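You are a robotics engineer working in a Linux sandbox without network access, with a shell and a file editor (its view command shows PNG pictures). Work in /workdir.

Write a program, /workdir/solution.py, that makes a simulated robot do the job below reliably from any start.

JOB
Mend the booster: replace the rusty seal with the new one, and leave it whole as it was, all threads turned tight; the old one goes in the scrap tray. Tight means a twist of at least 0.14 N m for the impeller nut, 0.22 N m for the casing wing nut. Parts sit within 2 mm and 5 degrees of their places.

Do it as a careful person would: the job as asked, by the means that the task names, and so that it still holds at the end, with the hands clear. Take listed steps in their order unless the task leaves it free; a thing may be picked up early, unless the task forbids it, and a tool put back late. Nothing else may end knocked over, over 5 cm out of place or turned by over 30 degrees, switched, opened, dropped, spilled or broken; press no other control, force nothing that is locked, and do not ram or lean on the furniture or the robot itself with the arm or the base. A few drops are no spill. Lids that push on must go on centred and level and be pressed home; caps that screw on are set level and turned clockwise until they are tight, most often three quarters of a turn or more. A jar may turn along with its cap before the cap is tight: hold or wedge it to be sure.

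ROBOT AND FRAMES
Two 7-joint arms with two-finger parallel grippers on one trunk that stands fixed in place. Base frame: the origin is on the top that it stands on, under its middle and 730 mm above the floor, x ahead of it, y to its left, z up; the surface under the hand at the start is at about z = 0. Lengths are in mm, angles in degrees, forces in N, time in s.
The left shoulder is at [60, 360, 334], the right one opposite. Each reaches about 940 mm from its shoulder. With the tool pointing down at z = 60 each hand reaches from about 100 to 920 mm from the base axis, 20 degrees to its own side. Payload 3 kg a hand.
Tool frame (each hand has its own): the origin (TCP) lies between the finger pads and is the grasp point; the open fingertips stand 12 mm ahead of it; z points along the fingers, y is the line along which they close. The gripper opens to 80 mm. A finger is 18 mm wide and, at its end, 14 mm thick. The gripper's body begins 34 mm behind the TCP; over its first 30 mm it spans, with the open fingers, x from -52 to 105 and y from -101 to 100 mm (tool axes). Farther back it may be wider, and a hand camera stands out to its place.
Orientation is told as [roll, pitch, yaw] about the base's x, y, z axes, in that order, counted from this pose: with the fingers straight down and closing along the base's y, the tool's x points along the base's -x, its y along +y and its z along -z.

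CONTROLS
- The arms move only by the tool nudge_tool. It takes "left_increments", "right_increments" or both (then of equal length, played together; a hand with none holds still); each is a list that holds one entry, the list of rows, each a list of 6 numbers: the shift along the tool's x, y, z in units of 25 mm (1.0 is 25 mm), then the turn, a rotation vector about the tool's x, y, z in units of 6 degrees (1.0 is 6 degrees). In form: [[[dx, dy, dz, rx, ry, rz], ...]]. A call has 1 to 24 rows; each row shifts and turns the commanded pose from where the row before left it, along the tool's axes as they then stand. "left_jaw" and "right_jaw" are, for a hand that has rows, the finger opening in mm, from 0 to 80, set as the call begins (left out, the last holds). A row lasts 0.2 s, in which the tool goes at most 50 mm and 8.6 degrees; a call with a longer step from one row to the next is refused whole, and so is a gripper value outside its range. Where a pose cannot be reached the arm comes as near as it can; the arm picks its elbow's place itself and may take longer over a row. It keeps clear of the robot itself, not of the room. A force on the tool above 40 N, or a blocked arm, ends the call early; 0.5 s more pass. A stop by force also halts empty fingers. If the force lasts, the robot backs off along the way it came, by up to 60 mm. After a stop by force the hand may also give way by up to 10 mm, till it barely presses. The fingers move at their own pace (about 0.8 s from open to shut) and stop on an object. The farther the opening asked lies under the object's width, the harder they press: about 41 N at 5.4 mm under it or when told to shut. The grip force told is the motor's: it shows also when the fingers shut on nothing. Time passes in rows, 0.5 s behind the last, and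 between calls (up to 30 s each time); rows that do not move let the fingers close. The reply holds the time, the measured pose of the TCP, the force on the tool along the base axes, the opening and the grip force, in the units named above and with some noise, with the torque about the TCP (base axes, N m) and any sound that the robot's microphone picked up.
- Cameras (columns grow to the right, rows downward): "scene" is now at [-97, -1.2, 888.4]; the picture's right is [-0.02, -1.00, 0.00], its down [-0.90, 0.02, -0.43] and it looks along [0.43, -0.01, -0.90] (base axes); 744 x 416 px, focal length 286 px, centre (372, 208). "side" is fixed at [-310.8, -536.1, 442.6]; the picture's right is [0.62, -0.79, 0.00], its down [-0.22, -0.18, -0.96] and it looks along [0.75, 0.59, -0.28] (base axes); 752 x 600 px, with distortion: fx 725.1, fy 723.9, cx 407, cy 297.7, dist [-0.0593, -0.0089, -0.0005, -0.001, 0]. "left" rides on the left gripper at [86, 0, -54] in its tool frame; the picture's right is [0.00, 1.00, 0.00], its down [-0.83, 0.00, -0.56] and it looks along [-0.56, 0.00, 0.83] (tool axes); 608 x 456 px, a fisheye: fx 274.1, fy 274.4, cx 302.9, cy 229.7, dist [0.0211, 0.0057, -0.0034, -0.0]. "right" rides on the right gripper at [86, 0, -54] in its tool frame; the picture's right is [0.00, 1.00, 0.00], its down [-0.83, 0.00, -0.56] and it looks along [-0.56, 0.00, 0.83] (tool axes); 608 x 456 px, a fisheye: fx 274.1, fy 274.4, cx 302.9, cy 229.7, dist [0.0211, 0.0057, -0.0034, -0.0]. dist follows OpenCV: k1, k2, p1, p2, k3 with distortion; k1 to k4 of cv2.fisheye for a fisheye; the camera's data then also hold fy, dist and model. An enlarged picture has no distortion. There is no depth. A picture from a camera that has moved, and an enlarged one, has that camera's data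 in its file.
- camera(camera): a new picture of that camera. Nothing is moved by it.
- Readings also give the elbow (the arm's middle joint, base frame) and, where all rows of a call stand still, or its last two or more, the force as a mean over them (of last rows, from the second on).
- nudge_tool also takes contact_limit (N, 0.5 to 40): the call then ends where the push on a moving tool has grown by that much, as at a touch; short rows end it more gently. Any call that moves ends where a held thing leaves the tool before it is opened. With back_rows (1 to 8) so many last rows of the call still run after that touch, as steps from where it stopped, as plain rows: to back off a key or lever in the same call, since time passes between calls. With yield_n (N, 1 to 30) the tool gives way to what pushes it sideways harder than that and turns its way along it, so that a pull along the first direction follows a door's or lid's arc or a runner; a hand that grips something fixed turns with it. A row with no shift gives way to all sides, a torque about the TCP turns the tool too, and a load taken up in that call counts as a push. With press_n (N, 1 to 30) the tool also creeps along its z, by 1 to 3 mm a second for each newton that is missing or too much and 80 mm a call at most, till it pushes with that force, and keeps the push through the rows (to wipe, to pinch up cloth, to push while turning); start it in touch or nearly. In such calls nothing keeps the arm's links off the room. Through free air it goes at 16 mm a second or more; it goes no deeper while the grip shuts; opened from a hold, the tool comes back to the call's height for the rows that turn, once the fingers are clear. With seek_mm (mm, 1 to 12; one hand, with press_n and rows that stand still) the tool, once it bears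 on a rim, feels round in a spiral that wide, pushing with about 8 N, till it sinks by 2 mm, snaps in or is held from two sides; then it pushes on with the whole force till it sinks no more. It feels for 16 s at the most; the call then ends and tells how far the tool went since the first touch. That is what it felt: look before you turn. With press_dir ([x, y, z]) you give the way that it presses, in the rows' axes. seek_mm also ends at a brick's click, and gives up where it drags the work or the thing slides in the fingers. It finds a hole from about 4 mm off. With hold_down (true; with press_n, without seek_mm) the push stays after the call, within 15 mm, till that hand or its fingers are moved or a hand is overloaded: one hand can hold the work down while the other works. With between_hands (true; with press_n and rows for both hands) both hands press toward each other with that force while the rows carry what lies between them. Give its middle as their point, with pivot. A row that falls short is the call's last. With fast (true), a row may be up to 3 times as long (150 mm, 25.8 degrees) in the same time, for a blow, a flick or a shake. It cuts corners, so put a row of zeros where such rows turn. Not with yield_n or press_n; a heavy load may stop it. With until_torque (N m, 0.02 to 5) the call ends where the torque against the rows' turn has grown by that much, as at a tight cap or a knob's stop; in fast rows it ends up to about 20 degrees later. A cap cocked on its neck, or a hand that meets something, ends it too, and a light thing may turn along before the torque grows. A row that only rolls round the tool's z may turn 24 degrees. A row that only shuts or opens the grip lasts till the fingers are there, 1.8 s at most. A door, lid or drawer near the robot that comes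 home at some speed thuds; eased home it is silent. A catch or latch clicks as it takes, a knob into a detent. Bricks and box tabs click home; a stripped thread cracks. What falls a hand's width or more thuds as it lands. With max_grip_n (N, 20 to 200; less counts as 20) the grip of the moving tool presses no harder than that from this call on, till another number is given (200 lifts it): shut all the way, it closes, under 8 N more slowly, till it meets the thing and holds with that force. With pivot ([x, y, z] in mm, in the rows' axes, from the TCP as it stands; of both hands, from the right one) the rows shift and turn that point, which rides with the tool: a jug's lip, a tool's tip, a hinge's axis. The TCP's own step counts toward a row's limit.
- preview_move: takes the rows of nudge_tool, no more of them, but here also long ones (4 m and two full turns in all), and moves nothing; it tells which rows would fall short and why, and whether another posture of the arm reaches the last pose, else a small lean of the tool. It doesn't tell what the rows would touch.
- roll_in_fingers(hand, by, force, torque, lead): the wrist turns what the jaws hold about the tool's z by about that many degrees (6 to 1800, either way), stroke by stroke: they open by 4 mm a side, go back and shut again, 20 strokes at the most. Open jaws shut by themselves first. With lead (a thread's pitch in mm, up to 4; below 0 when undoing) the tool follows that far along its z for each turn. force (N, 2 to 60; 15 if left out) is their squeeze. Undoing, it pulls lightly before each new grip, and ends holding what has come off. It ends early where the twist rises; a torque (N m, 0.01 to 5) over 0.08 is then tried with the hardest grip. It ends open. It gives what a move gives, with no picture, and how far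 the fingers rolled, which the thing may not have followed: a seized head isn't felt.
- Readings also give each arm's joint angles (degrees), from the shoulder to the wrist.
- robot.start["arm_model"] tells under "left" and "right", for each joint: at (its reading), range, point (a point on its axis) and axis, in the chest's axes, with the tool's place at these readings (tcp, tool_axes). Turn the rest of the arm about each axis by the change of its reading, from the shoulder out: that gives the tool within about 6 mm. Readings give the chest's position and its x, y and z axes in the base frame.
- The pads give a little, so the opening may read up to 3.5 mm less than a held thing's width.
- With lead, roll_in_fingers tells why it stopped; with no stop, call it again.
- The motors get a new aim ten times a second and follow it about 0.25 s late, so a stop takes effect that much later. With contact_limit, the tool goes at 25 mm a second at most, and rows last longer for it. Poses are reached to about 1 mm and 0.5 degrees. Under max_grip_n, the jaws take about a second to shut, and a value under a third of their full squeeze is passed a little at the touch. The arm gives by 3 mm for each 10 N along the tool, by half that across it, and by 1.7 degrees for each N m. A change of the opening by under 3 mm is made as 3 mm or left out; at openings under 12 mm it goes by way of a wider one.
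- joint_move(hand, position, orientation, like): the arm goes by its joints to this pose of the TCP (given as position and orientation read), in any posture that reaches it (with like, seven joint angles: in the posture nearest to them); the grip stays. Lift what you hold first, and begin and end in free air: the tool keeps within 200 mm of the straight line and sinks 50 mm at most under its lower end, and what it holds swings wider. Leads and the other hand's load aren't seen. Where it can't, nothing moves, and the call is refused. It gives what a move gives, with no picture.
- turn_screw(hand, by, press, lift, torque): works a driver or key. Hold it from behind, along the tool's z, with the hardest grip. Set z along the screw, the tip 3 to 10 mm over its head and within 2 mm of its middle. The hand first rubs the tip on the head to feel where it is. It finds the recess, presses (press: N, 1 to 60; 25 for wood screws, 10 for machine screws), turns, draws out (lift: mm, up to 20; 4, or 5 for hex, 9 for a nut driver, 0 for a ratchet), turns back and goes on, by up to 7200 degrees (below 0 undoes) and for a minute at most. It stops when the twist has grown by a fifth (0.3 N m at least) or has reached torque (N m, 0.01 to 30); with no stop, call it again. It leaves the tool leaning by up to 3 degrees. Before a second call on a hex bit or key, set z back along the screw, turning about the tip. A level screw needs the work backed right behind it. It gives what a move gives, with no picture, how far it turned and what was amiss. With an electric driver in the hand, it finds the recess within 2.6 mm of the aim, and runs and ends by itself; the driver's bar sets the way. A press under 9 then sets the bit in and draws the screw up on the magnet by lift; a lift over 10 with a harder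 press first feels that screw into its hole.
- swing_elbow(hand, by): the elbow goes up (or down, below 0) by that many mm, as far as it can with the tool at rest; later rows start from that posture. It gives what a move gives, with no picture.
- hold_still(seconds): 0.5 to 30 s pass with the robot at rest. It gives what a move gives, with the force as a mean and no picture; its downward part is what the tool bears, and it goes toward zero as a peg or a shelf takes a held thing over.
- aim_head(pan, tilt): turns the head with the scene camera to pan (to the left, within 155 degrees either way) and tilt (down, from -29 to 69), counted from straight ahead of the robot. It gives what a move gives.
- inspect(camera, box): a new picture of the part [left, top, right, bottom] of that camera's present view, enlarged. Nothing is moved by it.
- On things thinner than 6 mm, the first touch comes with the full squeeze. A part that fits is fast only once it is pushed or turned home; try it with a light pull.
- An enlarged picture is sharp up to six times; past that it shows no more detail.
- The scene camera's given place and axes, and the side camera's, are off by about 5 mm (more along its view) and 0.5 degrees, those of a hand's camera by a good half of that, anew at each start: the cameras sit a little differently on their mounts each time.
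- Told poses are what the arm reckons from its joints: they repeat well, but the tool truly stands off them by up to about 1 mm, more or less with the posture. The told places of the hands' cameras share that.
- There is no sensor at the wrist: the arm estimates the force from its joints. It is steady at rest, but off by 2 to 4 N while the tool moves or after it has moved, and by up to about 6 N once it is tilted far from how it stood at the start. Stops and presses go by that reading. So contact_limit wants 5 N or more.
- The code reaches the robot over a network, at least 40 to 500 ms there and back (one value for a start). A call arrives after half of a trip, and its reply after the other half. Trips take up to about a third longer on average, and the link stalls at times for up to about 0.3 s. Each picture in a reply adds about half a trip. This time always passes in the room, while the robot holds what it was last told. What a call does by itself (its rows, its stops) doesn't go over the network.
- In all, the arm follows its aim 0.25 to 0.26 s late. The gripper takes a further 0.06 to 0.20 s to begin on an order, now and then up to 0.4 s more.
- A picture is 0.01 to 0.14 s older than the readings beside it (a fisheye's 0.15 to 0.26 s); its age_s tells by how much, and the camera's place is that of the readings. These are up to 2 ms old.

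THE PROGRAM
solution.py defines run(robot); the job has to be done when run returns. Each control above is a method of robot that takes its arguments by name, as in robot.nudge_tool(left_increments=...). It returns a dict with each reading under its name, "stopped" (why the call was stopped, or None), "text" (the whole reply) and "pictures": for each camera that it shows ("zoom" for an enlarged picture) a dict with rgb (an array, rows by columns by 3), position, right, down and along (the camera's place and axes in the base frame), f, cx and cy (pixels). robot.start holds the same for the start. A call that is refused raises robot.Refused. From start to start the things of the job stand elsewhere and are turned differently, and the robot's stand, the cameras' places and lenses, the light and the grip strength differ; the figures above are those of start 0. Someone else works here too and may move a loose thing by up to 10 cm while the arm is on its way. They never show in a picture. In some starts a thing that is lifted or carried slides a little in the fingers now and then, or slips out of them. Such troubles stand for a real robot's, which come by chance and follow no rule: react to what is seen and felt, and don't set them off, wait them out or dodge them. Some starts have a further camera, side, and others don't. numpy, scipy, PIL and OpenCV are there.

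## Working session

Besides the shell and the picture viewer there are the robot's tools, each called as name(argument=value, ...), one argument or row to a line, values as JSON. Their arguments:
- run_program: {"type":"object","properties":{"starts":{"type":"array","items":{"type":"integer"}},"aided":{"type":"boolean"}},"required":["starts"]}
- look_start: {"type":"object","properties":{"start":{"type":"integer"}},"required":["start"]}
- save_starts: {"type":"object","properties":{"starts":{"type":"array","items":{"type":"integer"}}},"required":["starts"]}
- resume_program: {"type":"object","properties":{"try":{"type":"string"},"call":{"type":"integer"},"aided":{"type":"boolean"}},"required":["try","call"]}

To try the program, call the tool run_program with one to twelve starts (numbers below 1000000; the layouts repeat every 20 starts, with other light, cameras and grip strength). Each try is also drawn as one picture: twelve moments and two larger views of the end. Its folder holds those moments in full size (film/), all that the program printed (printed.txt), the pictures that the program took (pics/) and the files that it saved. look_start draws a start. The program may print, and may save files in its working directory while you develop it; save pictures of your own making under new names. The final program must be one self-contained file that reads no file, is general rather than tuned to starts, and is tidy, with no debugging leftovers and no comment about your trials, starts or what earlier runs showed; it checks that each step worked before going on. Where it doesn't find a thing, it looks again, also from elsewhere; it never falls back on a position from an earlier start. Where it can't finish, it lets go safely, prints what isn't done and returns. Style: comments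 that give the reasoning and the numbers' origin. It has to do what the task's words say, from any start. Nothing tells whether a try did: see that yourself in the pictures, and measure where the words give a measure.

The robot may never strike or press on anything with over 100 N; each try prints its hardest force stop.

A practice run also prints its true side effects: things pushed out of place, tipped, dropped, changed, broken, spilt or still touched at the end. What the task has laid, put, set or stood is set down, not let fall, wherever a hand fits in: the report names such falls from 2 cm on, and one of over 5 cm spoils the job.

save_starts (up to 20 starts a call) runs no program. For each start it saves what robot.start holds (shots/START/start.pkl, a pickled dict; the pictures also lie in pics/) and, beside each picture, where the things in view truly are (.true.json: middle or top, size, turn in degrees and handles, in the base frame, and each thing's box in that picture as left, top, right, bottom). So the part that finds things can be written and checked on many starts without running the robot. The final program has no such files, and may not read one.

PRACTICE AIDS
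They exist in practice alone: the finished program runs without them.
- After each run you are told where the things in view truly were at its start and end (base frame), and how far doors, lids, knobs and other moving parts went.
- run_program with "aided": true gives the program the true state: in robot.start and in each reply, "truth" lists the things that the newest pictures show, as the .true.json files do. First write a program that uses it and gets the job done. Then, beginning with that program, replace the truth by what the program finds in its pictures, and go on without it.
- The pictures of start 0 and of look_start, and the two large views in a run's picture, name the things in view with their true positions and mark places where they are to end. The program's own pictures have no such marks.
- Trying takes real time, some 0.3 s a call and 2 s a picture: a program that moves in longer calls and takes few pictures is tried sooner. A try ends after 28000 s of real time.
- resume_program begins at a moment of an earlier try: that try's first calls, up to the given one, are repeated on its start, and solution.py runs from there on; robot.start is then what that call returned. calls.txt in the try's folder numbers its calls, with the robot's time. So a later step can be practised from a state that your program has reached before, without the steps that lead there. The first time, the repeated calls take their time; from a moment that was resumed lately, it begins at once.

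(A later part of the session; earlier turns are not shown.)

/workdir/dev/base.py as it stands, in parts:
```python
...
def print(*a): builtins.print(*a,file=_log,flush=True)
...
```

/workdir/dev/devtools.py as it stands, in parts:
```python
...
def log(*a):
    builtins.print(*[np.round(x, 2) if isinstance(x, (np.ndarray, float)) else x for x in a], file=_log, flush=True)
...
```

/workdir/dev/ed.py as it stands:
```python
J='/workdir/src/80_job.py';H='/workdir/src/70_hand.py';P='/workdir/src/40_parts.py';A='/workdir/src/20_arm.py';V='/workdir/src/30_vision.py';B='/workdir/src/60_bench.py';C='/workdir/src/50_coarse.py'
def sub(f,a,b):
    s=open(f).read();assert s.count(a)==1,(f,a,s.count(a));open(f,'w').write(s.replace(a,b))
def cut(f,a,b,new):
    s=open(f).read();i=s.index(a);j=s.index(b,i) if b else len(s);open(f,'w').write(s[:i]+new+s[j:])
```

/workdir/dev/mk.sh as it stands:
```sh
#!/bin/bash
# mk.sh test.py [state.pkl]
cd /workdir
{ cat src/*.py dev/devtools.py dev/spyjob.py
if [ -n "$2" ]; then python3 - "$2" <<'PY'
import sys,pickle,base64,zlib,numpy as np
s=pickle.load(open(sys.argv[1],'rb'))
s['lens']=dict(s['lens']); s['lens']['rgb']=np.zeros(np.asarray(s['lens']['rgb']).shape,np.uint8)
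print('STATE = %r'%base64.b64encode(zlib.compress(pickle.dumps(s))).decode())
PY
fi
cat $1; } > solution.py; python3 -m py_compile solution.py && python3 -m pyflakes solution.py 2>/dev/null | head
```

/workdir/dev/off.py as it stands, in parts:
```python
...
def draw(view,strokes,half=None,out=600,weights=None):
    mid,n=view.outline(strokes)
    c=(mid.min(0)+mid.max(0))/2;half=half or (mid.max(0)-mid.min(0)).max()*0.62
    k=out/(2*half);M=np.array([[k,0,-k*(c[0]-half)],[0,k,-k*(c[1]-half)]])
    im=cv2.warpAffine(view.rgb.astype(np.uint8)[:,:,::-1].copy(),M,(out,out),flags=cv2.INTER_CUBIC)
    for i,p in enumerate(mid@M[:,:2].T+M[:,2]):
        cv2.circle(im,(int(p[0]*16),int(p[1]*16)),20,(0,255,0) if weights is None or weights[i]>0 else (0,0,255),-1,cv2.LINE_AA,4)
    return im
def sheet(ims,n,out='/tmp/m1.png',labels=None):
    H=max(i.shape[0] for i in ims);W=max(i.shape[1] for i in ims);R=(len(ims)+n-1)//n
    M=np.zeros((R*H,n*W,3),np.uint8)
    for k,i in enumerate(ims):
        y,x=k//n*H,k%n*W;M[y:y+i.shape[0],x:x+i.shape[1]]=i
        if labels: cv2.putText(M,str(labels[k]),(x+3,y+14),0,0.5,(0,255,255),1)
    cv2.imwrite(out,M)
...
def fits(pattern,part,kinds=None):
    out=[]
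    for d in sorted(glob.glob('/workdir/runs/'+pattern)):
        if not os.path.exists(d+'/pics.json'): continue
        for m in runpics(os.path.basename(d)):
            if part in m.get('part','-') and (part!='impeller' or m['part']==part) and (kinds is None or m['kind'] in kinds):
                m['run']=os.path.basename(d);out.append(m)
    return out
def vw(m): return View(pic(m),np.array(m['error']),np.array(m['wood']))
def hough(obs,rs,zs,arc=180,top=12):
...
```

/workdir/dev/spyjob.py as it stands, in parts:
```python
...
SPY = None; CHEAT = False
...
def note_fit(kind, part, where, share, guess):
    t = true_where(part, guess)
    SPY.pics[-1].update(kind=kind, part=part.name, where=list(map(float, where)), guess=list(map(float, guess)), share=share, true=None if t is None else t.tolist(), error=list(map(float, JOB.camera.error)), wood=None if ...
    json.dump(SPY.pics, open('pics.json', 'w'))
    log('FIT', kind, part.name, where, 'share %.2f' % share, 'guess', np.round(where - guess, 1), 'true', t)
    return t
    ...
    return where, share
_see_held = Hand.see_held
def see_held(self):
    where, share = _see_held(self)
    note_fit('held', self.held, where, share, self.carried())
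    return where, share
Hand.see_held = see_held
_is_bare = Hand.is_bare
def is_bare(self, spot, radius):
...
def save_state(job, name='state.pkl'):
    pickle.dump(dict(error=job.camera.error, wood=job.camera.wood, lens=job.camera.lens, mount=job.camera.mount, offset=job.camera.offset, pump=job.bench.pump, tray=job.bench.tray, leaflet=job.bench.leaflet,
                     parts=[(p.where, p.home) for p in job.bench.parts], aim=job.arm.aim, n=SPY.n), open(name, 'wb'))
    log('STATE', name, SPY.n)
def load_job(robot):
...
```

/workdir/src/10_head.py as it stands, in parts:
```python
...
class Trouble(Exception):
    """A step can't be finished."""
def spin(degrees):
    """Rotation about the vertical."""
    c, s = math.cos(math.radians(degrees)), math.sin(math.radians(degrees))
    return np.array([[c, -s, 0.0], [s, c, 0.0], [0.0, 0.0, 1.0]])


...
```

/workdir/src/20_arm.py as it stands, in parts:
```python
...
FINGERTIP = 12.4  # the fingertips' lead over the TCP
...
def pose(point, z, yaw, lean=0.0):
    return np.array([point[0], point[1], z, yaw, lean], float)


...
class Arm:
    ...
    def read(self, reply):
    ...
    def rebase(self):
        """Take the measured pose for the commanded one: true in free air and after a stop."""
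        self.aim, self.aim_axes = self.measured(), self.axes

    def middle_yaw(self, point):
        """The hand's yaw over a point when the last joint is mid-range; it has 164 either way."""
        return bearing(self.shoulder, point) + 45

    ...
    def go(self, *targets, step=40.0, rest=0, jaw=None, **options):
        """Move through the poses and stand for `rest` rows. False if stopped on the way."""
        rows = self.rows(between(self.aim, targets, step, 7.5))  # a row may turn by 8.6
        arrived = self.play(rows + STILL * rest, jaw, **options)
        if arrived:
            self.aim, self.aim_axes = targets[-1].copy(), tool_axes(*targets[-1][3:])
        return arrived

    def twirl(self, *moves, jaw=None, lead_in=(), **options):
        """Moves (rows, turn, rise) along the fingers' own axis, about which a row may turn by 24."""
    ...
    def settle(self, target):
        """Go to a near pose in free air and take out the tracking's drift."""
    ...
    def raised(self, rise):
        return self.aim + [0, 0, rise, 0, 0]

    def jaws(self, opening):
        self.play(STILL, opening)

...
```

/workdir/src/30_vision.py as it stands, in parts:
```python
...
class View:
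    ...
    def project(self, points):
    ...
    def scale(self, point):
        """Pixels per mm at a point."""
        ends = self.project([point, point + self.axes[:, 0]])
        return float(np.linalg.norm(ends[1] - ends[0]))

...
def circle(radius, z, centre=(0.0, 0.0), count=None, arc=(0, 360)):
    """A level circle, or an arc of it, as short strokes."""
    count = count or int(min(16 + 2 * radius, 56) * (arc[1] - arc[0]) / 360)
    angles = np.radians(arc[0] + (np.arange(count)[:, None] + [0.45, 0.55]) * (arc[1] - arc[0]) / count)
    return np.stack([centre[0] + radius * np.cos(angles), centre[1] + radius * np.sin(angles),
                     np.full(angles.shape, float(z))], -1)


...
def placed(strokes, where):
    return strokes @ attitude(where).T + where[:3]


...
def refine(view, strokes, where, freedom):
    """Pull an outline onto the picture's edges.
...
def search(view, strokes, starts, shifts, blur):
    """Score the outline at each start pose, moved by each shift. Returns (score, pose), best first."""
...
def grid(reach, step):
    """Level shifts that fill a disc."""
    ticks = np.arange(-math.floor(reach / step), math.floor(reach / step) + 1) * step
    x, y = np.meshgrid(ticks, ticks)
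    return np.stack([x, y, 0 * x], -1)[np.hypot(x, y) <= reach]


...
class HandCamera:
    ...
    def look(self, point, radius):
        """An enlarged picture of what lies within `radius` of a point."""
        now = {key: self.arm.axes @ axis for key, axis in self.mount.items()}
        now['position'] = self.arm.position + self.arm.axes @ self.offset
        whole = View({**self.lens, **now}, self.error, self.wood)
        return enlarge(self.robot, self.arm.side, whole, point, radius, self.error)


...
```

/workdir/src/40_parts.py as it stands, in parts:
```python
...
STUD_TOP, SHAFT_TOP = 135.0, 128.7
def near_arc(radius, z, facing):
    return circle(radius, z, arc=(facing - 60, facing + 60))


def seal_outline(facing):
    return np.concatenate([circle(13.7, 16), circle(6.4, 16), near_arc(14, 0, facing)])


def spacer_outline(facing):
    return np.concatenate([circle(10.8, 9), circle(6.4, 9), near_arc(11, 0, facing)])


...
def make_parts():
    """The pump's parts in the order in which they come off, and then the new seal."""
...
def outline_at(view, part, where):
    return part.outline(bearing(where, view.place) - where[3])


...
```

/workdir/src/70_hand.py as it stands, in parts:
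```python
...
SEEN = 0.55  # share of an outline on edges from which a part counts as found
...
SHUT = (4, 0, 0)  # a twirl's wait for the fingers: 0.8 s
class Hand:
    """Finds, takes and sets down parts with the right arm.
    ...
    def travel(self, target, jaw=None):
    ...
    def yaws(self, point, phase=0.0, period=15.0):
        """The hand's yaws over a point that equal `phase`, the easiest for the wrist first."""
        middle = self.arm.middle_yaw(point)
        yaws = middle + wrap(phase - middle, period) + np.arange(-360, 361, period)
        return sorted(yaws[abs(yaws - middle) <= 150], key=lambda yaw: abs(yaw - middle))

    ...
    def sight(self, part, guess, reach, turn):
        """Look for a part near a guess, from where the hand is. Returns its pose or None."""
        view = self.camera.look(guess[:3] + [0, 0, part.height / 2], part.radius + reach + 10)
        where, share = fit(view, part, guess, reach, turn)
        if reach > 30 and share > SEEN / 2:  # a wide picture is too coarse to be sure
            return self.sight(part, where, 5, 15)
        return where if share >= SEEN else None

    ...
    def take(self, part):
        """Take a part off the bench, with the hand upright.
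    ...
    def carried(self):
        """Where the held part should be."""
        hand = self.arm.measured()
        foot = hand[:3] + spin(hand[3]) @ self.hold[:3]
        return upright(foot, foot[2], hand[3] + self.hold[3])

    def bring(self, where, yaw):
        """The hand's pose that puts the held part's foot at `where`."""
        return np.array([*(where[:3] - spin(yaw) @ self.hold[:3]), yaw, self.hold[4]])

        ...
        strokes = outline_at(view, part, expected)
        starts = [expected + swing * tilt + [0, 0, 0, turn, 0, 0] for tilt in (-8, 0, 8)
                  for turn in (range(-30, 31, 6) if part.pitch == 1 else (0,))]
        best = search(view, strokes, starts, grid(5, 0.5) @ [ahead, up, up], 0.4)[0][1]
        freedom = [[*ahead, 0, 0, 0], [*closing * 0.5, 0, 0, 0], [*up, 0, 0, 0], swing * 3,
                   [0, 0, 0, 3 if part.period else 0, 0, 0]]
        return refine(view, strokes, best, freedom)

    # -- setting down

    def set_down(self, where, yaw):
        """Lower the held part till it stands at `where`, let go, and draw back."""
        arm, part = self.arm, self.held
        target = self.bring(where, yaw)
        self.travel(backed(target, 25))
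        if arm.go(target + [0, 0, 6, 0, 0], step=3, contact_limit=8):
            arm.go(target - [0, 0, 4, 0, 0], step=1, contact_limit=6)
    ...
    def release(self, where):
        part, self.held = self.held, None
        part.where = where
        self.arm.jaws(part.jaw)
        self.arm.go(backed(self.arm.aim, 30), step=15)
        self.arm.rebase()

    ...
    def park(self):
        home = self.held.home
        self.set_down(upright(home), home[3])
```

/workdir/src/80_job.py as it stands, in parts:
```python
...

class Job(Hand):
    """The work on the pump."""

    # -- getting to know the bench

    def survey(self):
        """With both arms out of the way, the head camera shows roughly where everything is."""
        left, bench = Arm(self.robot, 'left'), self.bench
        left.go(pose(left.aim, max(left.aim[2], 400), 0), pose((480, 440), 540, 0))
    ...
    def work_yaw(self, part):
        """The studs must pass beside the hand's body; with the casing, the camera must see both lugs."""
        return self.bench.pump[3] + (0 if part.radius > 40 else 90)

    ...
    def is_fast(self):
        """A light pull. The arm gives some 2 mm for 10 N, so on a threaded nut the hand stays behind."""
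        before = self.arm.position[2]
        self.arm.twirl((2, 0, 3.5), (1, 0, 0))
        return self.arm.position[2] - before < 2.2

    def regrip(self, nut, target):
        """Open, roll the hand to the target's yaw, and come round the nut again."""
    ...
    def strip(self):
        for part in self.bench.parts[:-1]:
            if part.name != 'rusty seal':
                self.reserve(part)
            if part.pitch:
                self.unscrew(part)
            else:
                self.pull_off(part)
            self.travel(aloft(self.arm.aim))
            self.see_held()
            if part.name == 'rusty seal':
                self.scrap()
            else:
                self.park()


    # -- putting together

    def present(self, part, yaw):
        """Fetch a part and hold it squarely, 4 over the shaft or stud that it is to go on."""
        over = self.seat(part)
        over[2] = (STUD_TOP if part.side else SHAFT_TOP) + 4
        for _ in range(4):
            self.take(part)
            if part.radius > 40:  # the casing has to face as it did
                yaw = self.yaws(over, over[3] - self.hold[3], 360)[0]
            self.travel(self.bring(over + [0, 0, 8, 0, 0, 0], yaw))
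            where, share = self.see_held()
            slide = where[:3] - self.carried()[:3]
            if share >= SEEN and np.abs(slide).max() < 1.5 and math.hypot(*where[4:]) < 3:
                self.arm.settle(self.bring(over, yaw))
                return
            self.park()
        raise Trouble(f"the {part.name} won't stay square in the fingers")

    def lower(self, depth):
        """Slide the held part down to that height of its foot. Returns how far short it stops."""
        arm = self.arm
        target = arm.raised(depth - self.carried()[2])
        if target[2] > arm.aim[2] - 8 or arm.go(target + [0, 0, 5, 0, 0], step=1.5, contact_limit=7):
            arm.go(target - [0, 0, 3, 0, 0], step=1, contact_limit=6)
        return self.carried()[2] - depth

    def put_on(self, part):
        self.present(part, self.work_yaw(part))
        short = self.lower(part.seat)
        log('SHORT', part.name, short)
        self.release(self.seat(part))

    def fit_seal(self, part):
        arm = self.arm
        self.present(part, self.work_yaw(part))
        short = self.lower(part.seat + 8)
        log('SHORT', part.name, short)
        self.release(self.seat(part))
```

```bash
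cd /workdir
cat > /tmp/a.py <<'EOF'
exec(open('/workdir/dev/off.py').read())
parts={p.name:p for p in make_parts()}
ims=[];lab=[]
for name in ('new seal','rusty seal','spacer','left wing nut'):
    ms=fits('01[46]*',name)
    print(name,[(m['kind'],round(m['share'],2)) for m in ms])
    sel=[m for m in ms if m['kind']=='held'][:2]+[m for m in ms if m['kind'] in('fit4','fit2')][:2]
    for m in sel[:4]:
        v=vw(m);w=np.array(m['guess'] if m['kind']=='held' else m['where'])
        if 'wing' in name: w=np.array(m['where'])
        ims.append(draw(v,placed(outline_at(v,parts[name],w),w),out=380));lab.append(name+m['kind'])
    while len(ims)%4: ims.append(np.zeros((380,380,3),np.uint8));lab.append('')
sheet(ims,4,labels=lab)
EOF
python3 /tmp/a.py
```

```text
new seal [('fit15', 0.82), ('fit15', 0.85), ('fit15', 0.85), ('fit15', 0.81), ('fit15', 0.86), ('fit15', 0.87), ('fit15', 0.91), ('fit4', 0.87), ('fit15', 0.87), ('fit4', 0.82), ('held', 0.82), ('fit15', 0.85), ('fit15', 0.06), ('fit110', 0.64), ('fit5', 0.07), ('fit110', 1.0), ('fit5', 0.85), ('fit15', 0.09), ('fit110', 0.66), ('fit5', 0.11), ('fit110', 1.0), ('fit5', 0.89), ('fit15', 0.86), ('fit15', 0.85), ('fit15', 0.88)]
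rusty seal [('fit2', 0.56), ('held', 0.73), ('fit2', 0.56), ('held', 0.74), ('fit2', 0.6), ('held', 0.78), ('fit2', 0.59), ('held', 0.75)]
spacer [('fit2', 0.69), ('held', 0.66), ('fit2', 0.77), ('held', 0.73), ('fit2', 0.75), ('held', 0.71), ('fit2', 0.74), ('held', 0.69)]
left wing nut [('fit2', 0.92), ('held', 0.7), ('fit2', 0.87), ('held', 0.58), ('fit2', 0.87), ('held', 0.55), ('fit2', 0.86), ('held', 0.6), ('fit2', 0.9), ('held', 0.56), ('fit2', 0.89), ('held', 0.76), ('fit2', 0.86), ('fit2', 0.86), ('held', 0.6), ('fit2', 0.76), ('held', 0.59), ('fit2', 0.76), ('held', 0.63)]
```

View /tmp/m1.png

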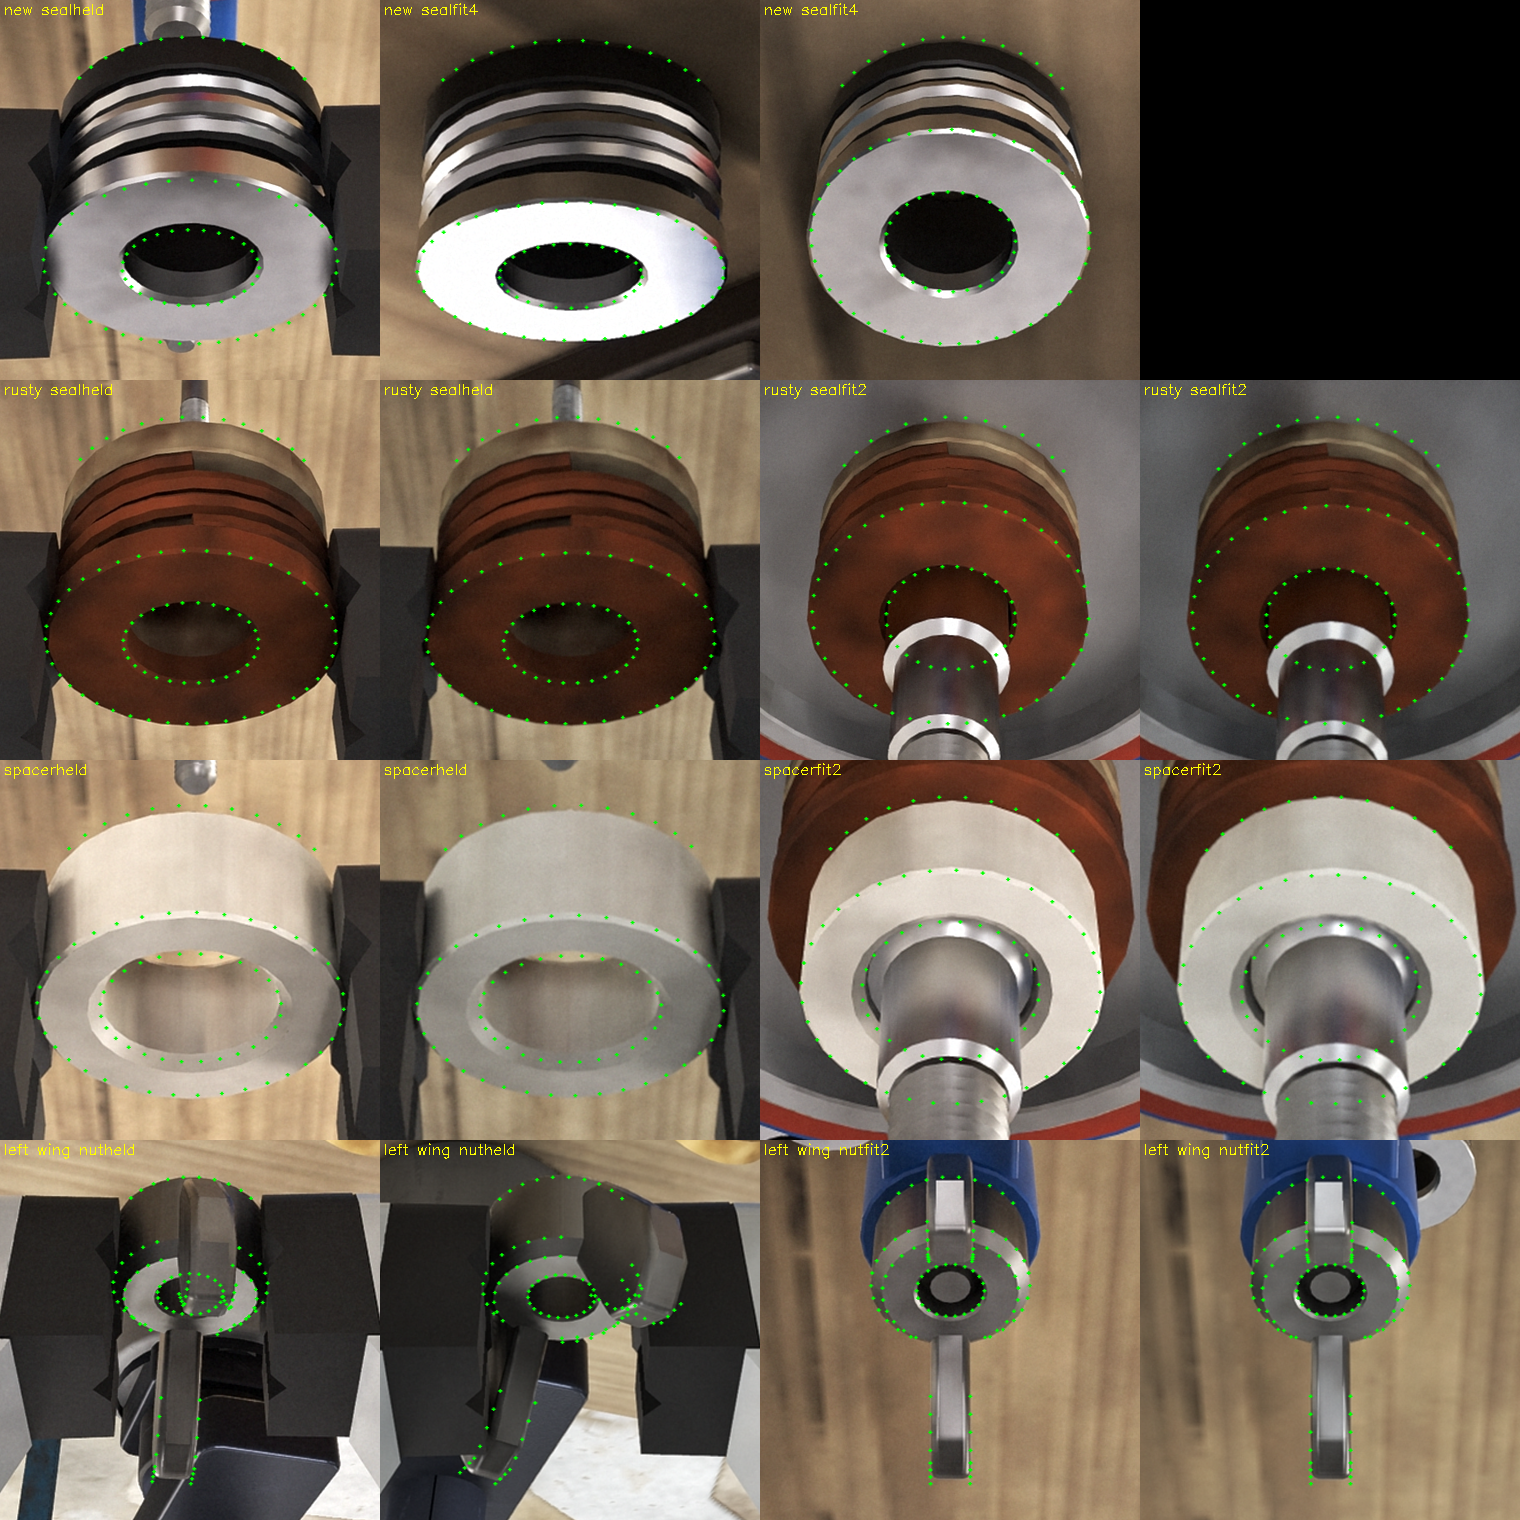

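```bash
cd /workdir && cat > /tmp/a.py <<'EOF'
exec(open('/workdir/dev/off.py').read())
def obs(name,kinds,key): return [(vw(m),np.array(m[key])) for m in fits('01[46]*',name,kinds) if m['share']>0.5]
o=obs('rusty seal',('held','fit2'),'guess')+obs('new seal',('held',),'guess')
o2=obs('new seal',('fit4','fit15','fit5'),'where')[:9]
print('seal top');hough(o,np.arange(5,15,.1),np.arange(13.5,17.5,.1),top=6);hough(o2,np.arange(5,15,.1),np.arange(13.5,17.5,.1),top=6)
print('seal foot');hough(o,np.arange(12.5,15,.1),np.arange(-1.5,5,.1),arc=60,top=4);hough(o2,np.arange(12.5,15,.1),np.arange(-1.5,5,.1),arc=60,top=4)
o=obs('spacer',('held','fit2'),'guess')
print('spacer');hough(o,np.arange(5,12,.1),np.arange(6.5,10.5,.1),top=6);hough(o,np.arange(9.5,12,.1),np.arange(-1.5,3,.1),arc=60,top=4)
EOF
python3 /tmp/a.py
```

```text
seal top
(13.90,15.90)0.37 (6.40,15.70)0.28 (14.70,14.30)0.23 (14.20,13.70)0.21 (14.90,13.70)0.20 (5.30,14.00)0.17
(13.80,16.10)0.68 (6.40,15.60)0.67 (6.20,14.20)0.57 (6.80,16.80)0.55 (14.20,14.90)0.54 (12.10,16.90)0.11
seal foot
(13.70,4.40)0.53 (13.50,4.10)0.53 (14.00,4.60)0.53 (13.50,3.40)0.46
(13.50,4.90)0.62 (13.20,3.70)0.60 (12.60,4.30)0.59 (13.00,3.00)0.58
spacer
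(10.80,9.00)0.39 (6.10,8.50)0.36 (7.10,9.30)0.31 (5.40,9.20)0.26 (5.90,10.00)0.25 (10.10,7.60)0.19
(11.00,0.60)0.48 (11.60,-0.40)0.07 (10.40,2.80)0.06 (10.30,1.90)0.06
```

```bash
cd /workdir && python3 - <<'EOF'
import sys; sys.path.insert(0,'/workdir/dev')
from ed import *
sub(P,"return np.concatenate([circle(13.7, 16), circle(6.4, 16), near_arc(14, 0, facing)])",
      "return np.concatenate([circle(13.8, 16), circle(6.4, 15.7), near_arc(14, 0.6, facing)])")
sub(P,"return np.concatenate([circle(10.8, 9), circle(6.4, 9), near_arc(11, 0, facing)])",
      "return np.concatenate([circle(10.8, 9), circle(7, 9), circle(6.2, 8.4), near_arc(11, 0.6, facing)])")
cut(H,"    def see_held(self):","    # -- setting down",'''    def slide(self):
        """How far the held part's outline lies from where it should, in mm across the camera's view."""
        part, expected = self.held, self.carried()
        view = self.camera.look(expected[:3] + [0, 0, part.grip * 0.6], part.radius + 12)
        ahead, closing, up = spin(self.arm.aim[3]).T
        # Between the pads it can shift, swing about their line, and turn about its own axis.
        swing = np.array([*np.cross(closing, -part.grip * up) * math.radians(1), 0, *closing[:2]])
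        strokes = outline_at(view, part, expected)
        starts = [expected + swing * tilt + [0, 0, 0, turn, 0, 0] for tilt in (-8, 0, 8)
                  for turn in (range(-30, 31, 6) if part.side else (0,))]
        best = search(view, strokes, starts, grid(5, 0.5) @ [ahead, up, up], 0.4)[0][1]
        freedom = [[*ahead, 0, 0, 0], [*closing * 0.5, 0, 0, 0], [*up, 0, 0, 0], swing * 3,
                   [0, 0, 0, 3 if part.period else 0, 0, 0]]
        where, share = refine(view, strokes, best, freedom)
        expected[3] = where[3]
        found, due = (view.project(placed(strokes, there).mean(1)) for there in (where, expected))
        return where, share, np.sqrt(((found - due) ** 2).sum(1).mean()) / view.scale(where[:3])

''')
sub(J,"            self.see_held()\n","            self.slide()\n")
cut(J,"    # -- putting together",None,'''    # -- putting together

    def present(self, part, yaw):
        """Fetch a part and hold it squarely, 3 over the shaft or stud that it is to go on."""
        over = self.seat(part)
        over[2] = (STUD_TOP if part.side or part.radius > 40 else SHAFT_TOP) + 3
        if part.radius > 40:  # the casing's lugs are 27 over its foot
            over[2] = STUD_TOP + 3
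        for _ in range(4):
            self.take(part)
            if part.radius > 40:  # the casing has to face as it did
                yaw = self.yaws(over, over[3] - self.hold[3], 360)[0]
            self.travel(self.bring(over + [0, 0, 8, 0, 0, 0], yaw))
            where, share, slide = self.slide()
            if share >= SEEN and slide < 1.3:
                self.arm.settle(self.bring(over, yaw))
                return
            self.park()
        raise Trouble(f"the {part.name} won't stay square in the fingers")

    def lower(self, depth, force):
        """Slide the held part down to that height of its foot. Returns how far short it stops."""
        arm = self.arm
        arm.go(arm.raised(depth - self.carried()[2] - GIVE * force), step=1.5, contact_limit=force)
        return self.carried()[2] - depth

    def press_home(self, part):
        """Push on a part's top with the fingertips. Returns how far its foot then is over its seat."""
        arm, seat = self.arm, self.seat(part)
        touch = pose(seat, part.seat + part.height + FINGERTIP, arm.aim[3])
        arm.settle(pose(seat, max(arm.aim[2], touch[2] + 10), arm.aim[3]))
        arm.jaws(16)
        arm.go(touch - [0, 0, GIVE * PUSH, 0, 0], step=2, rest=2, contact_limit=PUSH + 3)
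        short = arm.position[2] - touch[2]
        arm.go(pose(seat, max(touch[2] + 15, SHAFT_TOP + FINGERTIP + 5), arm.aim[3]), step=10)
        arm.rebase()
        return short

    def put_on(self, part):
        self.present(part, self.work_yaw(part))
        if part.name == 'new seal':
            log('SHORT', part.name, self.lower(122, 7), self.lower(part.seat + 15, PUSH))
        else:
            log('SHORT', part.name, self.lower(part.seat, 8))
        self.release(self.seat(part))
        log('HOME', part.name, self.press_home(part))
        self.sight(part, self.seat(part), 2, 0)
''')
sub(J,"class Job(Hand):","PUSH = 30.0  # a push fit takes up to 25 N; the robot stops at 40\nGIVE = 0.3  # mm that the arm yields along the tool for each N\n\n\nclass Job(Hand):")
S='/workdir/dev/spyjob.py'
cut(S,"_see_held = Hand.see_held","_is_bare =",'''_slide = Hand.slide
def slide(self):
    r = _slide(self)
    note_fit('held', self.held, r[0], r[1], self.carried()); log('SLIDE', r[2])
    return r
Hand.slide = slide
''')
sub(S,"aim=job.arm.aim, n=SPY.n)","aim=job.arm.aim, n=SPY.n, held=job.bench.parts.index(job.held) if job.held else None, hold=job.hold)")
EOF
cat > dev/t13.py <<'EOF'
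def run(robot):
    job = load_job(robot); A = job.arm; P = job.bench.parts
    try:
        for i in (7, 5, 4):
            job.put_on(P[i])
        nut = P[3]; seat = job.seat(nut); mid = A.middle_yaw(seat)
        job.present(nut, mid + 140)
        log('SHORT', job.lower(124, 6))
        save_state(job)
        for k in range(6):
            A.twirl((4, -47, -47 / 360 * 1.25), (2, 0, 0))
        log('fast', job.is_fast())
        job.camera.look(seat[:3] + [0, 0, 10], 30)
    except Trouble as t:
        print('TROUBLE', t); log('TROUBLE', t)
EOF
dev/mk.sh dev/t13.py runs/016_start0/state.pkl
```

```text
(no output)
```

resume_program(
  try="016_start0",
  call=275,
  aided=true,
)

```text
start 0: the program ran to its end; ended at 880 s after 127 calls; force stops 1, the hardest at 40 N; side effects: sp nut is still touched; picture: runs/018_start0/film.png
truly, at the start (base frame, mm): new seal middle [329.0, 146.0, 8.0], turned -34.0 degrees; blue booster casing middle [294.0, 40.0, 116.0], turned -90.0 degrees; casing wing nut middle [305.0, 98.0, 137.0], turned -90.0 degrees; casing wing nut middle [305.0, -18.0, 137.0], turned -90.0 degrees; scrap tray top [281.0, -105.0, 4.0], turned 35.0 degrees; booster pump leaflet middle [537.0, 45.0, 133.0], turned -99.0 degrees
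truly, at the end (base frame, mm): new seal middle [305.0, 40.0, 90.0], turned -139.0 degrees; closed pump impeller middle [305.0, 40.0, 113.0], turned -90.0 degrees; blue booster casing middle [519.0, -310.0, 34.0], turned -30.0 degrees; impeller nut middle [305.0, 40.0, 132.0], turned 171.0 degrees; casing wing nut middle [419.0, -255.0, 10.0], turned -124.0 degrees; casing wing nut middle [360.0, -195.0, 10.0], turned -141.0 degrees; rusty seal middle [280.0, -102.0, 12.0], turned -90.0 degrees; scrap tray top [281.0, -105.0, 4.0], turned 35.0 degrees; scrap tray middle [281.0, -105.0, 13.0], turned 35.0 degrees; booster pump leaflet middle [537.0, 45.0, 133.0], turned -99.0 degrees
```

```bash
cd /workdir && cat > dev/sl.sh <<'EOF'
#!/bin/bash
# short log: drop joints, orientation, previews
sed -E 's/ q \[[^]]*\] el \[[^]]*\]//; s/nudge r //; s/contact_limit/cl/; s/; cmd now lies on the row.s line, as far along as the tool got//' "$1" | grep -v -e 'inspect' -e 'every row is in reach' | cut -c1-${2:-170}
EOF
chmod +x dev/sl.sh; dev/sl.sh runs/018_start0/log.txt | sed -n '22,200p' | grep -v -E '^  #[0-9]+ t[0-9]+ [0-9]+ +\[[-0-9. ,]*, 21[0-9]\.[0-9]\]'
```

```text
FIT fit15 new seal [ 525.21 -421.63    0.   -124.8     0.      0.  ] share 0.95 guess [-0.2 -0.9  0.   0.   0.   0. ] true [ 525. -421.    0.  -69.    0.    0.]
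  #29 t704 13 jaw=42.0 [525.4, -422.6, 64.1] [0.2, -0.1, 70.1] F [0.0, -1.8, 3.1] Mz 0.0 op 41.7  
FIT fit4 new seal [ 525.27 -421.57    0.   -124.8     0.      0.  ] share 1.00 guess [0.1 0.1 0.  0.  0.  0. ] true [ 525. -421.    0.  -69.    0.    0.]
  #31 t707 5  [525.4, -422.0, 32.1] [0.2, -0.1, 70.1] F [0.3, -1.6, 3.2] Mz 0.09 op 41.7  
  #32 t708 2  [525.3, -421.8, 30.9] [0.2, -0.1, 70.1] F [0.4, -1.7, 3.0] Mz 0.08 op 41.7  
  #33 t709 2  [525.3, -421.8, 30.9] [0.2, -0.1, 70.1] F [0.5, -1.9, 3.1] Mz 0.1 op 41.7  
  #34 t711 6 cl=8 [524.6, -421.4, 14.6] [0.2, -0.1, 70.1] F [-0.6, -1.0, 3.3] Mz 0.18 op 41.7  
  #35 t712 1 jaw=0.0 [524.6, -421.4, 14.8] [0.2, -0.1, 70.1] F [-0.6, -1.0, 3.5] Mz 0.17 op 27.0  
  #37 t718 16  [304.8, 40.6, 155.4] [-0.2, -0.2, 89.9] F [-0.3, -0.6, 3.7] Mz 0.05 op 27.0  
FIT held new seal [ 304.91   40.41  140.45 -105.     -0.75   -0.  ] share 0.96 guess [ 0.1 -0.3 -0.2  0.  -0.7 -0. ] true [305.  41. 140. -49.   0.   0.]
SLIDE 0.25
  #39 t720 2  [305.1, 40.8, 146.3] [-0.2, -0.2, 89.8] F [0.4, -1.1, 3.1] Mz 0.06 op 27.0  
  #40 t722 2  [305.1, 39.6, 147.5] [-0.2, -0.2, 89.9] F [0.4, -0.9, 1.9] Mz 0.03 op 27.0  
  #41 t723 2  [306.0, 39.4, 146.3] [-0.2, -0.2, 89.8] F [0.1, -1.0, 2.3] Mz 0.07 op 27.0  
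  #42 t726 8 cl=7 [305.6, 40.4, 135.2] [-0.2, -0.2, 89.9] F [0.0, -0.3, 3.1] Mz 0.19 op 27.0  
  #43 t731 22 cl=30.0 [305.5, 40.4, 104.6] [-0.1, -0.2, 89.8] F [-1.8, -2.0, 10.4] Mz 0.18 op 27.0  
SHORT new seal -1.6 -7.2
  #44 t733 1 jaw=42.0 [305.5, 40.3, 104.5] [-0.1, -0.2, 89.8] F [0.3, -0.5, 3.8] Mz 0.17 op 42.2  
  #45 t734 2  [305.4, 40.3, 132.1] [-0.2, -0.2, 89.8] F [-0.3, -1.3, -1.0] Mz -0.18 op 42.2  
  #46 t735 2  [305.5, 40.3, 132.1] [0.4, -0.2, 89.8] F [-0.7, -1.5, -0.6] Mz -0.18 op 42.2  
  #47 t736 1 jaw=16.0 [305.5, 40.3, 132.1] [0.4, -0.2, 89.8] F [-0.7, -1.5, -0.6] Mz -0.18 op 16.2  
  #48 t741 18 cl=33.0 [305.1, 40.6, 110.6] [0.0, -0.1, 89.8] F [-5.9, -8.9, 27.5] Mz 0.0 op 16.2  
  #49 t743 5  [304.9, 39.8, 146.6] [0.4, -0.2, 89.8] F [0.7, -1.3, 0.4] Mz -0.14 op 16.2  
HOME new seal 0.2
FIT fit2 new seal [305.11  40.08  82.     0.01   0.     0.  ] share 0.81 guess [-0.1 -0.1  0.   0.   0.   0. ] true [305.  40.  82. -50.   0.   0.]
FIT fit15 spacer [ 435.88 -390.5     0.    -50.19    0.      0.  ] share 0.87 guess [ 0.1 -0.1  0.   0.   0.   0. ] true [ 436. -390.    0.  -50.    0.    0.]
  #56 t754 16 jaw=34.0 [437.4, -391.0, 64.2] [-0.5, 0.1, 39.9] F [1.5, -1.1, 2.9] Mz 0.11 op 34.2  
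FIT fit4 spacer [ 435.76 -389.96    0.    -50.19    0.      0.  ] share 0.93 guess [-0.1  0.5  0.   0.   0.   0. ] true [ 436. -390.    0.  -50.    0.    0.]
  #58 t756 5  [436.1, -389.8, 24.7] [-0.4, 0.1, 39.9] F [-0.9, -0.9, 3.0] Mz 0.05 op 34.2  
  #59 t758 4 cl=8 [436.0, -390.7, 14.0] [-0.4, 0.1, 39.9] F [-1.4, -0.8, 2.9] Mz 0.06 op 34.2  
  #60 t759 1 jaw=0.0 [436.1, -390.7, 14.0] [-0.4, 0.1, 39.9] F [-1.3, -0.5, 3.2] Mz 0.07 op 21.1  
  #62 t765 15  [303.6, 39.2, 151.1] [-0.2, 0.4, 90.3] F [-0.3, -0.8, 1.6] Mz 0.04 op 21.1  
FIT held spacer [303.66  38.47 137.53   0.22  -0.48  -0.  ] share 0.93 guess [ 0.1 -0.9  0.4  0.  -0.5 -0. ] true [304.  39. 137.   0.   0.   0.]
SLIDE 0.2
  #64 t767 2  [304.7, 39.4, 145.1] [-0.2, 0.4, 90.3] F [-0.3, -0.4, 2.8] Mz -0.02 op 21.1  
  #65 t768 2  [304.9, 40.0, 145.0] [-0.2, 0.4, 90.3] F [-0.8, -0.7, 1.9] Mz -0.02 op 21.1  
  #66 t770 2  [304.9, 40.0, 145.0] [-0.2, 0.4, 90.3] F [-0.7, -0.8, 1.8] Mz -0.03 op 21.1  
  #67 t776 24 cl=8 [305.7, 40.1, 112.2] [-0.2, 0.4, 90.3] F [-0.4, -0.8, 2.8] Mz -0.03 op 21.1  24: TOUCH 
SHORT spacer 0.2
  #68 t777 1 jaw=34.0 [305.7, 40.1, 112.2] [-0.2, 0.4, 90.3] F [-0.4, -0.6, 2.5] Mz -0.03 op 34.0  
  #69 t778 2  [305.2, 40.0, 141.9] [-0.2, 0.3, 90.3] F [0.1, -1.1, -1.6] Mz -0.08 op 34.0  
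  #70 t780 2  [305.2, 40.1, 141.6] [-0.2, 0.4, 90.3] F [0.0, -1.2, -1.6] Mz -0.08 op 34.0  
  #71 t781 1 jaw=16.0 [305.2, 40.0, 142.2] [-0.2, -0.1, 90.3] F [-0.2, -1.0, -0.8] Mz -0.03 op 16.0  
  #72 t785 18 cl=33.0 [305.1, 40.5, 119.6] [-0.3, -0.1, 90.3] F [-6.5, -10.6, 26.7] Mz 0.08 op 16.2  
  #73 t787 4  [304.9, 40.1, 145.6] [-0.2, -0.1, 90.3] F [0.7, -1.9, 0.6] Mz -0.18 op 16.0  
HOME spacer 0.2
FIT fit2 spacer [305.58  39.89  98.     0.01   0.     0.  ] share 0.76 guess [ 0.4 -0.3  0.   0.   0.   0. ] true [305.  40.  98.   0.   0.   0.]
FIT fit15 impeller [165.08 -44.09   0.    30.01   0.     0.  ] share 0.97 guess [-0.   0.3  0.   0.   0.   0. ] true [165. -45.   0.  30.   0.   0.]
  #80 t794 swing r 0 hand=right by=200 [165.6, -44.2, 215.7] [-0.1, 0.3, 29.8] F [0.7, -1.4, 1.3] Mz -0.02 op 16.0  right hand out of reach, approached as far as the arm 
  #81 t799 18 jaw=74.0 [164.3, -44.1, 65.4] [0.3, 0.1, 120.0] F [0.8, -1.9, 1.5] Mz 0.13 op 73.4  
FIT fit4 impeller [164.98 -44.51   0.    30.01   0.     0.  ] share 0.92 guess [-0.1 -0.4  0.   0.   0.   0. ] true [165. -45.   0.  30.   0.   0.]
  #83 t802 5  [165.3, -44.7, 27.3] [0.3, 0.1, 119.9] F [0.8, -1.2, 2.7] Mz 0.13 op 73.4  
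  #84 t803 5 cl=8 [164.7, -44.3, 15.0] [0.3, 0.1, 119.9] F [-0.1, -0.7, 2.3] Mz 0.04 op 73.4  
  #85 t805 1 jaw=0.0 [164.8, -44.4, 15.0] [0.3, 0.1, 119.9] F [0.7, -0.7, 3.8] Mz 0.02 op 57.3  
  #87 t810 8  [306.0, 39.5, 154.3] [0.3, 0.2, 89.7] F [0.5, -1.4, 3.4] Mz 0.15 op 57.3  
FIT held impeller [305.73  41.43 138.09  -0.19   0.3    0.  ] share 0.81 guess [-0.3  2.1 -1.2  0.   0.3  0. ] true [306.  40. 139.   0.   0.   0.]
SLIDE 0.63
  #89 t812 2  [304.8, 40.0, 145.9] [0.3, 0.2, 89.7] F [-0.5, -2.0, 2.1] Mz 0.22 op 57.3  
  #90 t813 2  [306.2, 41.2, 146.9] [0.3, 0.2, 89.7] F [-0.7, -2.1, 0.9] Mz 0.14 op 57.3  
  #91 t814 2  [305.2, 40.1, 146.4] [0.3, 0.2, 89.7] F [0.0, -0.6, 0.9] Mz 0.13 op 57.3  
  #92 t819 18 cl=8 [305.3, 40.5, 122.2] [0.3, 0.2, 89.7] F [0.5, -0.6, 3.1] Mz 0.13 op 57.3  18: TOUCH 
SHORT impeller 0.2
  #93 t820 1 jaw=74.0 [305.3, 40.5, 122.1] [0.3, 0.2, 89.7] F [0.6, -0.6, 2.8] Mz 0.13 op 74.3  
  #94 t822 2  [305.0, 40.3, 152.0] [0.3, 0.1, 89.7] F [0.0, -1.0, 0.5] Mz 0.05 op 74.3  
  #95 t823 2  [304.9, 40.3, 151.8] [-0.2, 0.2, 89.7] F [0.2, -1.5, 0.9] Mz 0.08 op 74.3  
  #96 t825 1 jaw=16.0 [304.9, 40.3, 151.8] [-0.2, 0.2, 89.7] F [0.1, -1.3, 0.9] Mz 0.06 op 16.3  
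  #97 t828 17 cl=33.0 [305.1, 40.1, 131.7] [-0.2, 0.2, 89.7] F [-0.5, -0.2, 2.2] Mz 0.21 op 16.3  13: the force on the tool passed its limit at 40 N (the readings are fro
  #98 t829 2  [304.7, 40.8, 146.0] [-0.2, 0.2, 89.7] F [0.0, -1.9, 0.1] Mz -0.1 op 16.3  
HOME impeller 0.3
FIT fit2 impeller [304.98  40.24 107.     0.01   0.     0.  ] share 0.81 guess [-0.2  0.   0.   0.   0.   0. ] true [305.  40. 107.   0.   0.   0.]
FIT fit15 impeller nut [ 389.42 -329.89    0.    -40.38    0.      0.  ] share 1.00 guess [-1.1 -0.1  0.  -0.6  0.   0. ] true [ 389. -330.    0.  -40.    0.    0.]
  #105 t837 swing r 0 hand=right by=200 [391.1, -329.9, 213.5] [0.2, -0.4, 89.8] F [-0.8, 0.2, 1.5] Mz -0.04 op 16.3  right hand out of reach, approached as far as the ar
  #106 t841 16 jaw=30.0 [389.3, -329.3, 63.7] [0.2, 0.0, 19.6] F [-1.2, -1.2, 3.2] Mz 0.08 op 30.4  
FIT fit4 impeller nut [ 389.23 -330.01    0.    -40.44    0.      0.  ] share 1.00 guess [-0.2 -0.1  0.  -0.1  0.   0. ] true [ 389. -330.    0.  -40.    0.    0.]
  #108 t844 5  [389.4, -329.6, 28.0] [0.2, 0.0, 19.6] F [-0.9, -1.8, 1.8] Mz 0.0 op 30.4  
  #109 t845 2  [389.4, -329.6, 28.1] [0.2, 0.0, 19.6] F [-0.9, -1.6, 1.8] Mz 0.01 op 30.4  
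  #110 t846 2  [389.2, -330.0, 28.6] [0.2, 0.0, 19.6] F [0.0, -1.6, 1.0] Mz -0.02 op 30.4  
  #111 t848 5 cl=8 [389.4, -329.7, 14.6] [0.2, 0.0, 19.6] F [-0.5, -1.9, 2.5] Mz 0.07 op 30.4  
  #112 t849 1 jaw=0.0 [389.4, -329.7, 14.6] [0.2, 0.0, 19.6] F [-0.4, -1.5, 2.6] Mz 0.06 op 18.4  
  #115 t860 9  [305.7, 39.2, 156.5] [-0.2, 0.3, -116.6] F [-0.2, -0.7, 2.3] Mz -0.09 op 18.4  
FIT held impeller nut [306.46  39.58 142.01 184.     0.09  -0.05] share 0.99 guess [ 0.6  0.1  0.1  0.6  0.1 -0. ] true [306.  38. 141. 183.   0.   0.]
SLIDE 0.58
  #117 t862 2  [305.8, 39.1, 147.5] [-0.2, 0.3, -116.6] F [-0.7, -1.1, 3.6] Mz -0.02 op 18.4  
  #118 t863 2  [304.8, 40.2, 146.4] [-0.2, 0.3, -116.6] F [0.2, -1.2, 2.9] Mz 0.01 op 18.4  
  #119 t865 7 cl=6 [305.4, 40.6, 141.6] [-0.2, 0.3, -116.6] F [-1.0, -0.6, 3.5] Mz 0.01 op 18.4  5: TOUCH 
SHORT 3.0
STATE state.pkl 119
  #120 t867 6  [305.5, 40.6, 141.4] [-0.3, 0.0, -163.5] F [-1.0, -0.9, 3.3] Mz 0.05 op 18.4  
  #121 t869 6  [305.5, 40.5, 141.3] [-0.3, -0.1, 149.5] F [-0.8, -1.3, 4.4] Mz 0.1 op 18.4  
  #122 t871 6  [305.4, 40.5, 141.1] [-0.1, -0.3, 102.6] F [-0.9, -1.6, -0.3] Mz 0.01 op 18.4  
  #123 t874 6  [305.1, 40.3, 141.0] [0.2, -0.3, 55.2] F [-0.5, -1.5, -0.7] Mz 0.03 op 18.4  
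  #124 t876 6  [305.1, 40.4, 140.8] [0.3, -0.1, 8.3] F [0.6, -1.3, -0.1] Mz 0.15 op 18.4  
  #125 t878 6  [305.1, 40.4, 140.7] [0.2, 0.1, -38.8] F [0.2, -1.4, 0.5] Mz 0.04 op 18.4  
  #126 t879 3  [305.1, 40.4, 140.7] [0.2, 0.1, -38.8] F [2.4, 3.2, -11.3] Mz 0.06 op 18.4  
fast True
```

```bash
cd /workdir
cat > dev/t13.py <<'EOF'
def run(robot):
    job = load_job(robot); A = job.arm; P = job.bench.parts
    nut = P[3]; seat = job.seat(nut); mid = A.middle_yaw(seat)
    A.aim[3] = -38.8; A.rebase()
    z = 140.6
    for k in range(10):
        job.regrip(nut, pose(seat, z, A.aim[3] + 180))
        A.twirl(SHUT, (8, -180, -0.625), jaw=0)
        z -= 0.625
    job.camera.look(seat[:3] + [0, 0, 10], 30)
    save_state(job)
    for k in range(4):
        job.regrip(nut, pose(seat, max(z, 133.5), 141.2))
        A.twirl(SHUT, jaw=0)
        turned = 0
        while turned < 180:
            step = 12 if abs(A.twist) < 0.22 else 3
            A.twirl((2, -step, -step / 288), (2, 0, 0)); turned += step
            if abs(A.twist) > 1.5 or A.opening > 20 or A.stop: break
        else:
            z -= 0.625
            continue
        break
    A.twirl((3, 10, 0), (2, 0, 0))
    job.release(seat)
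    job.camera.look(seat[:3] + [0, 0, 10], 30)
EOF
dev/mk.sh dev/t13.py runs/018_start0/state.pkl
```

```text
(no output)
```

resume_program(
  try="018_start0",
  call=401,
  aided=true,
)

```text
start 0: the program ran to its end; ended at 984 s after 36 calls; force stops 1, the hardest at 40 N; side effects: none; picture: runs/019_start0/film.png
truly, at the start (base frame, mm): new seal middle [329.0, 146.0, 8.0], turned -34.0 degrees; blue booster casing middle [294.0, 40.0, 116.0], turned -90.0 degrees; casing wing nut middle [305.0, 98.0, 137.0], turned -90.0 degrees; casing wing nut middle [305.0, -18.0, 137.0], turned -90.0 degrees; scrap tray top [281.0, -105.0, 4.0], turned 35.0 degrees; booster pump leaflet middle [537.0, 45.0, 133.0], turned -99.0 degrees
truly, at the end (base frame, mm): new seal middle [305.0, 40.0, 90.0], turned -140.0 degrees; white seal spacer middle [305.0, 40.0, 103.0], turned -94.0 degrees; closed pump impeller middle [305.0, 40.0, 113.0], turned -95.0 degrees; blue booster casing middle [519.0, -310.0, 34.0], turned -30.0 degrees; impeller nut middle [305.0, 40.0, 125.0], turned 84.0 degrees; casing wing nut middle [419.0, -255.0, 10.0], turned -124.0 degrees; casing wing nut middle [360.0, -195.0, 10.0], turned -141.0 degrees; rusty seal middle [280.0, -102.0, 12.0], turned -90.0 degrees; scrap tray top [281.0, -105.0, 4.0], turned 35.0 degrees; scrap tray middle [281.0, -105.0, 13.0], turned 35.0 degrees; booster pump leaflet middle [537.0, 45.0, 133.0], turned -99.0 degrees
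```

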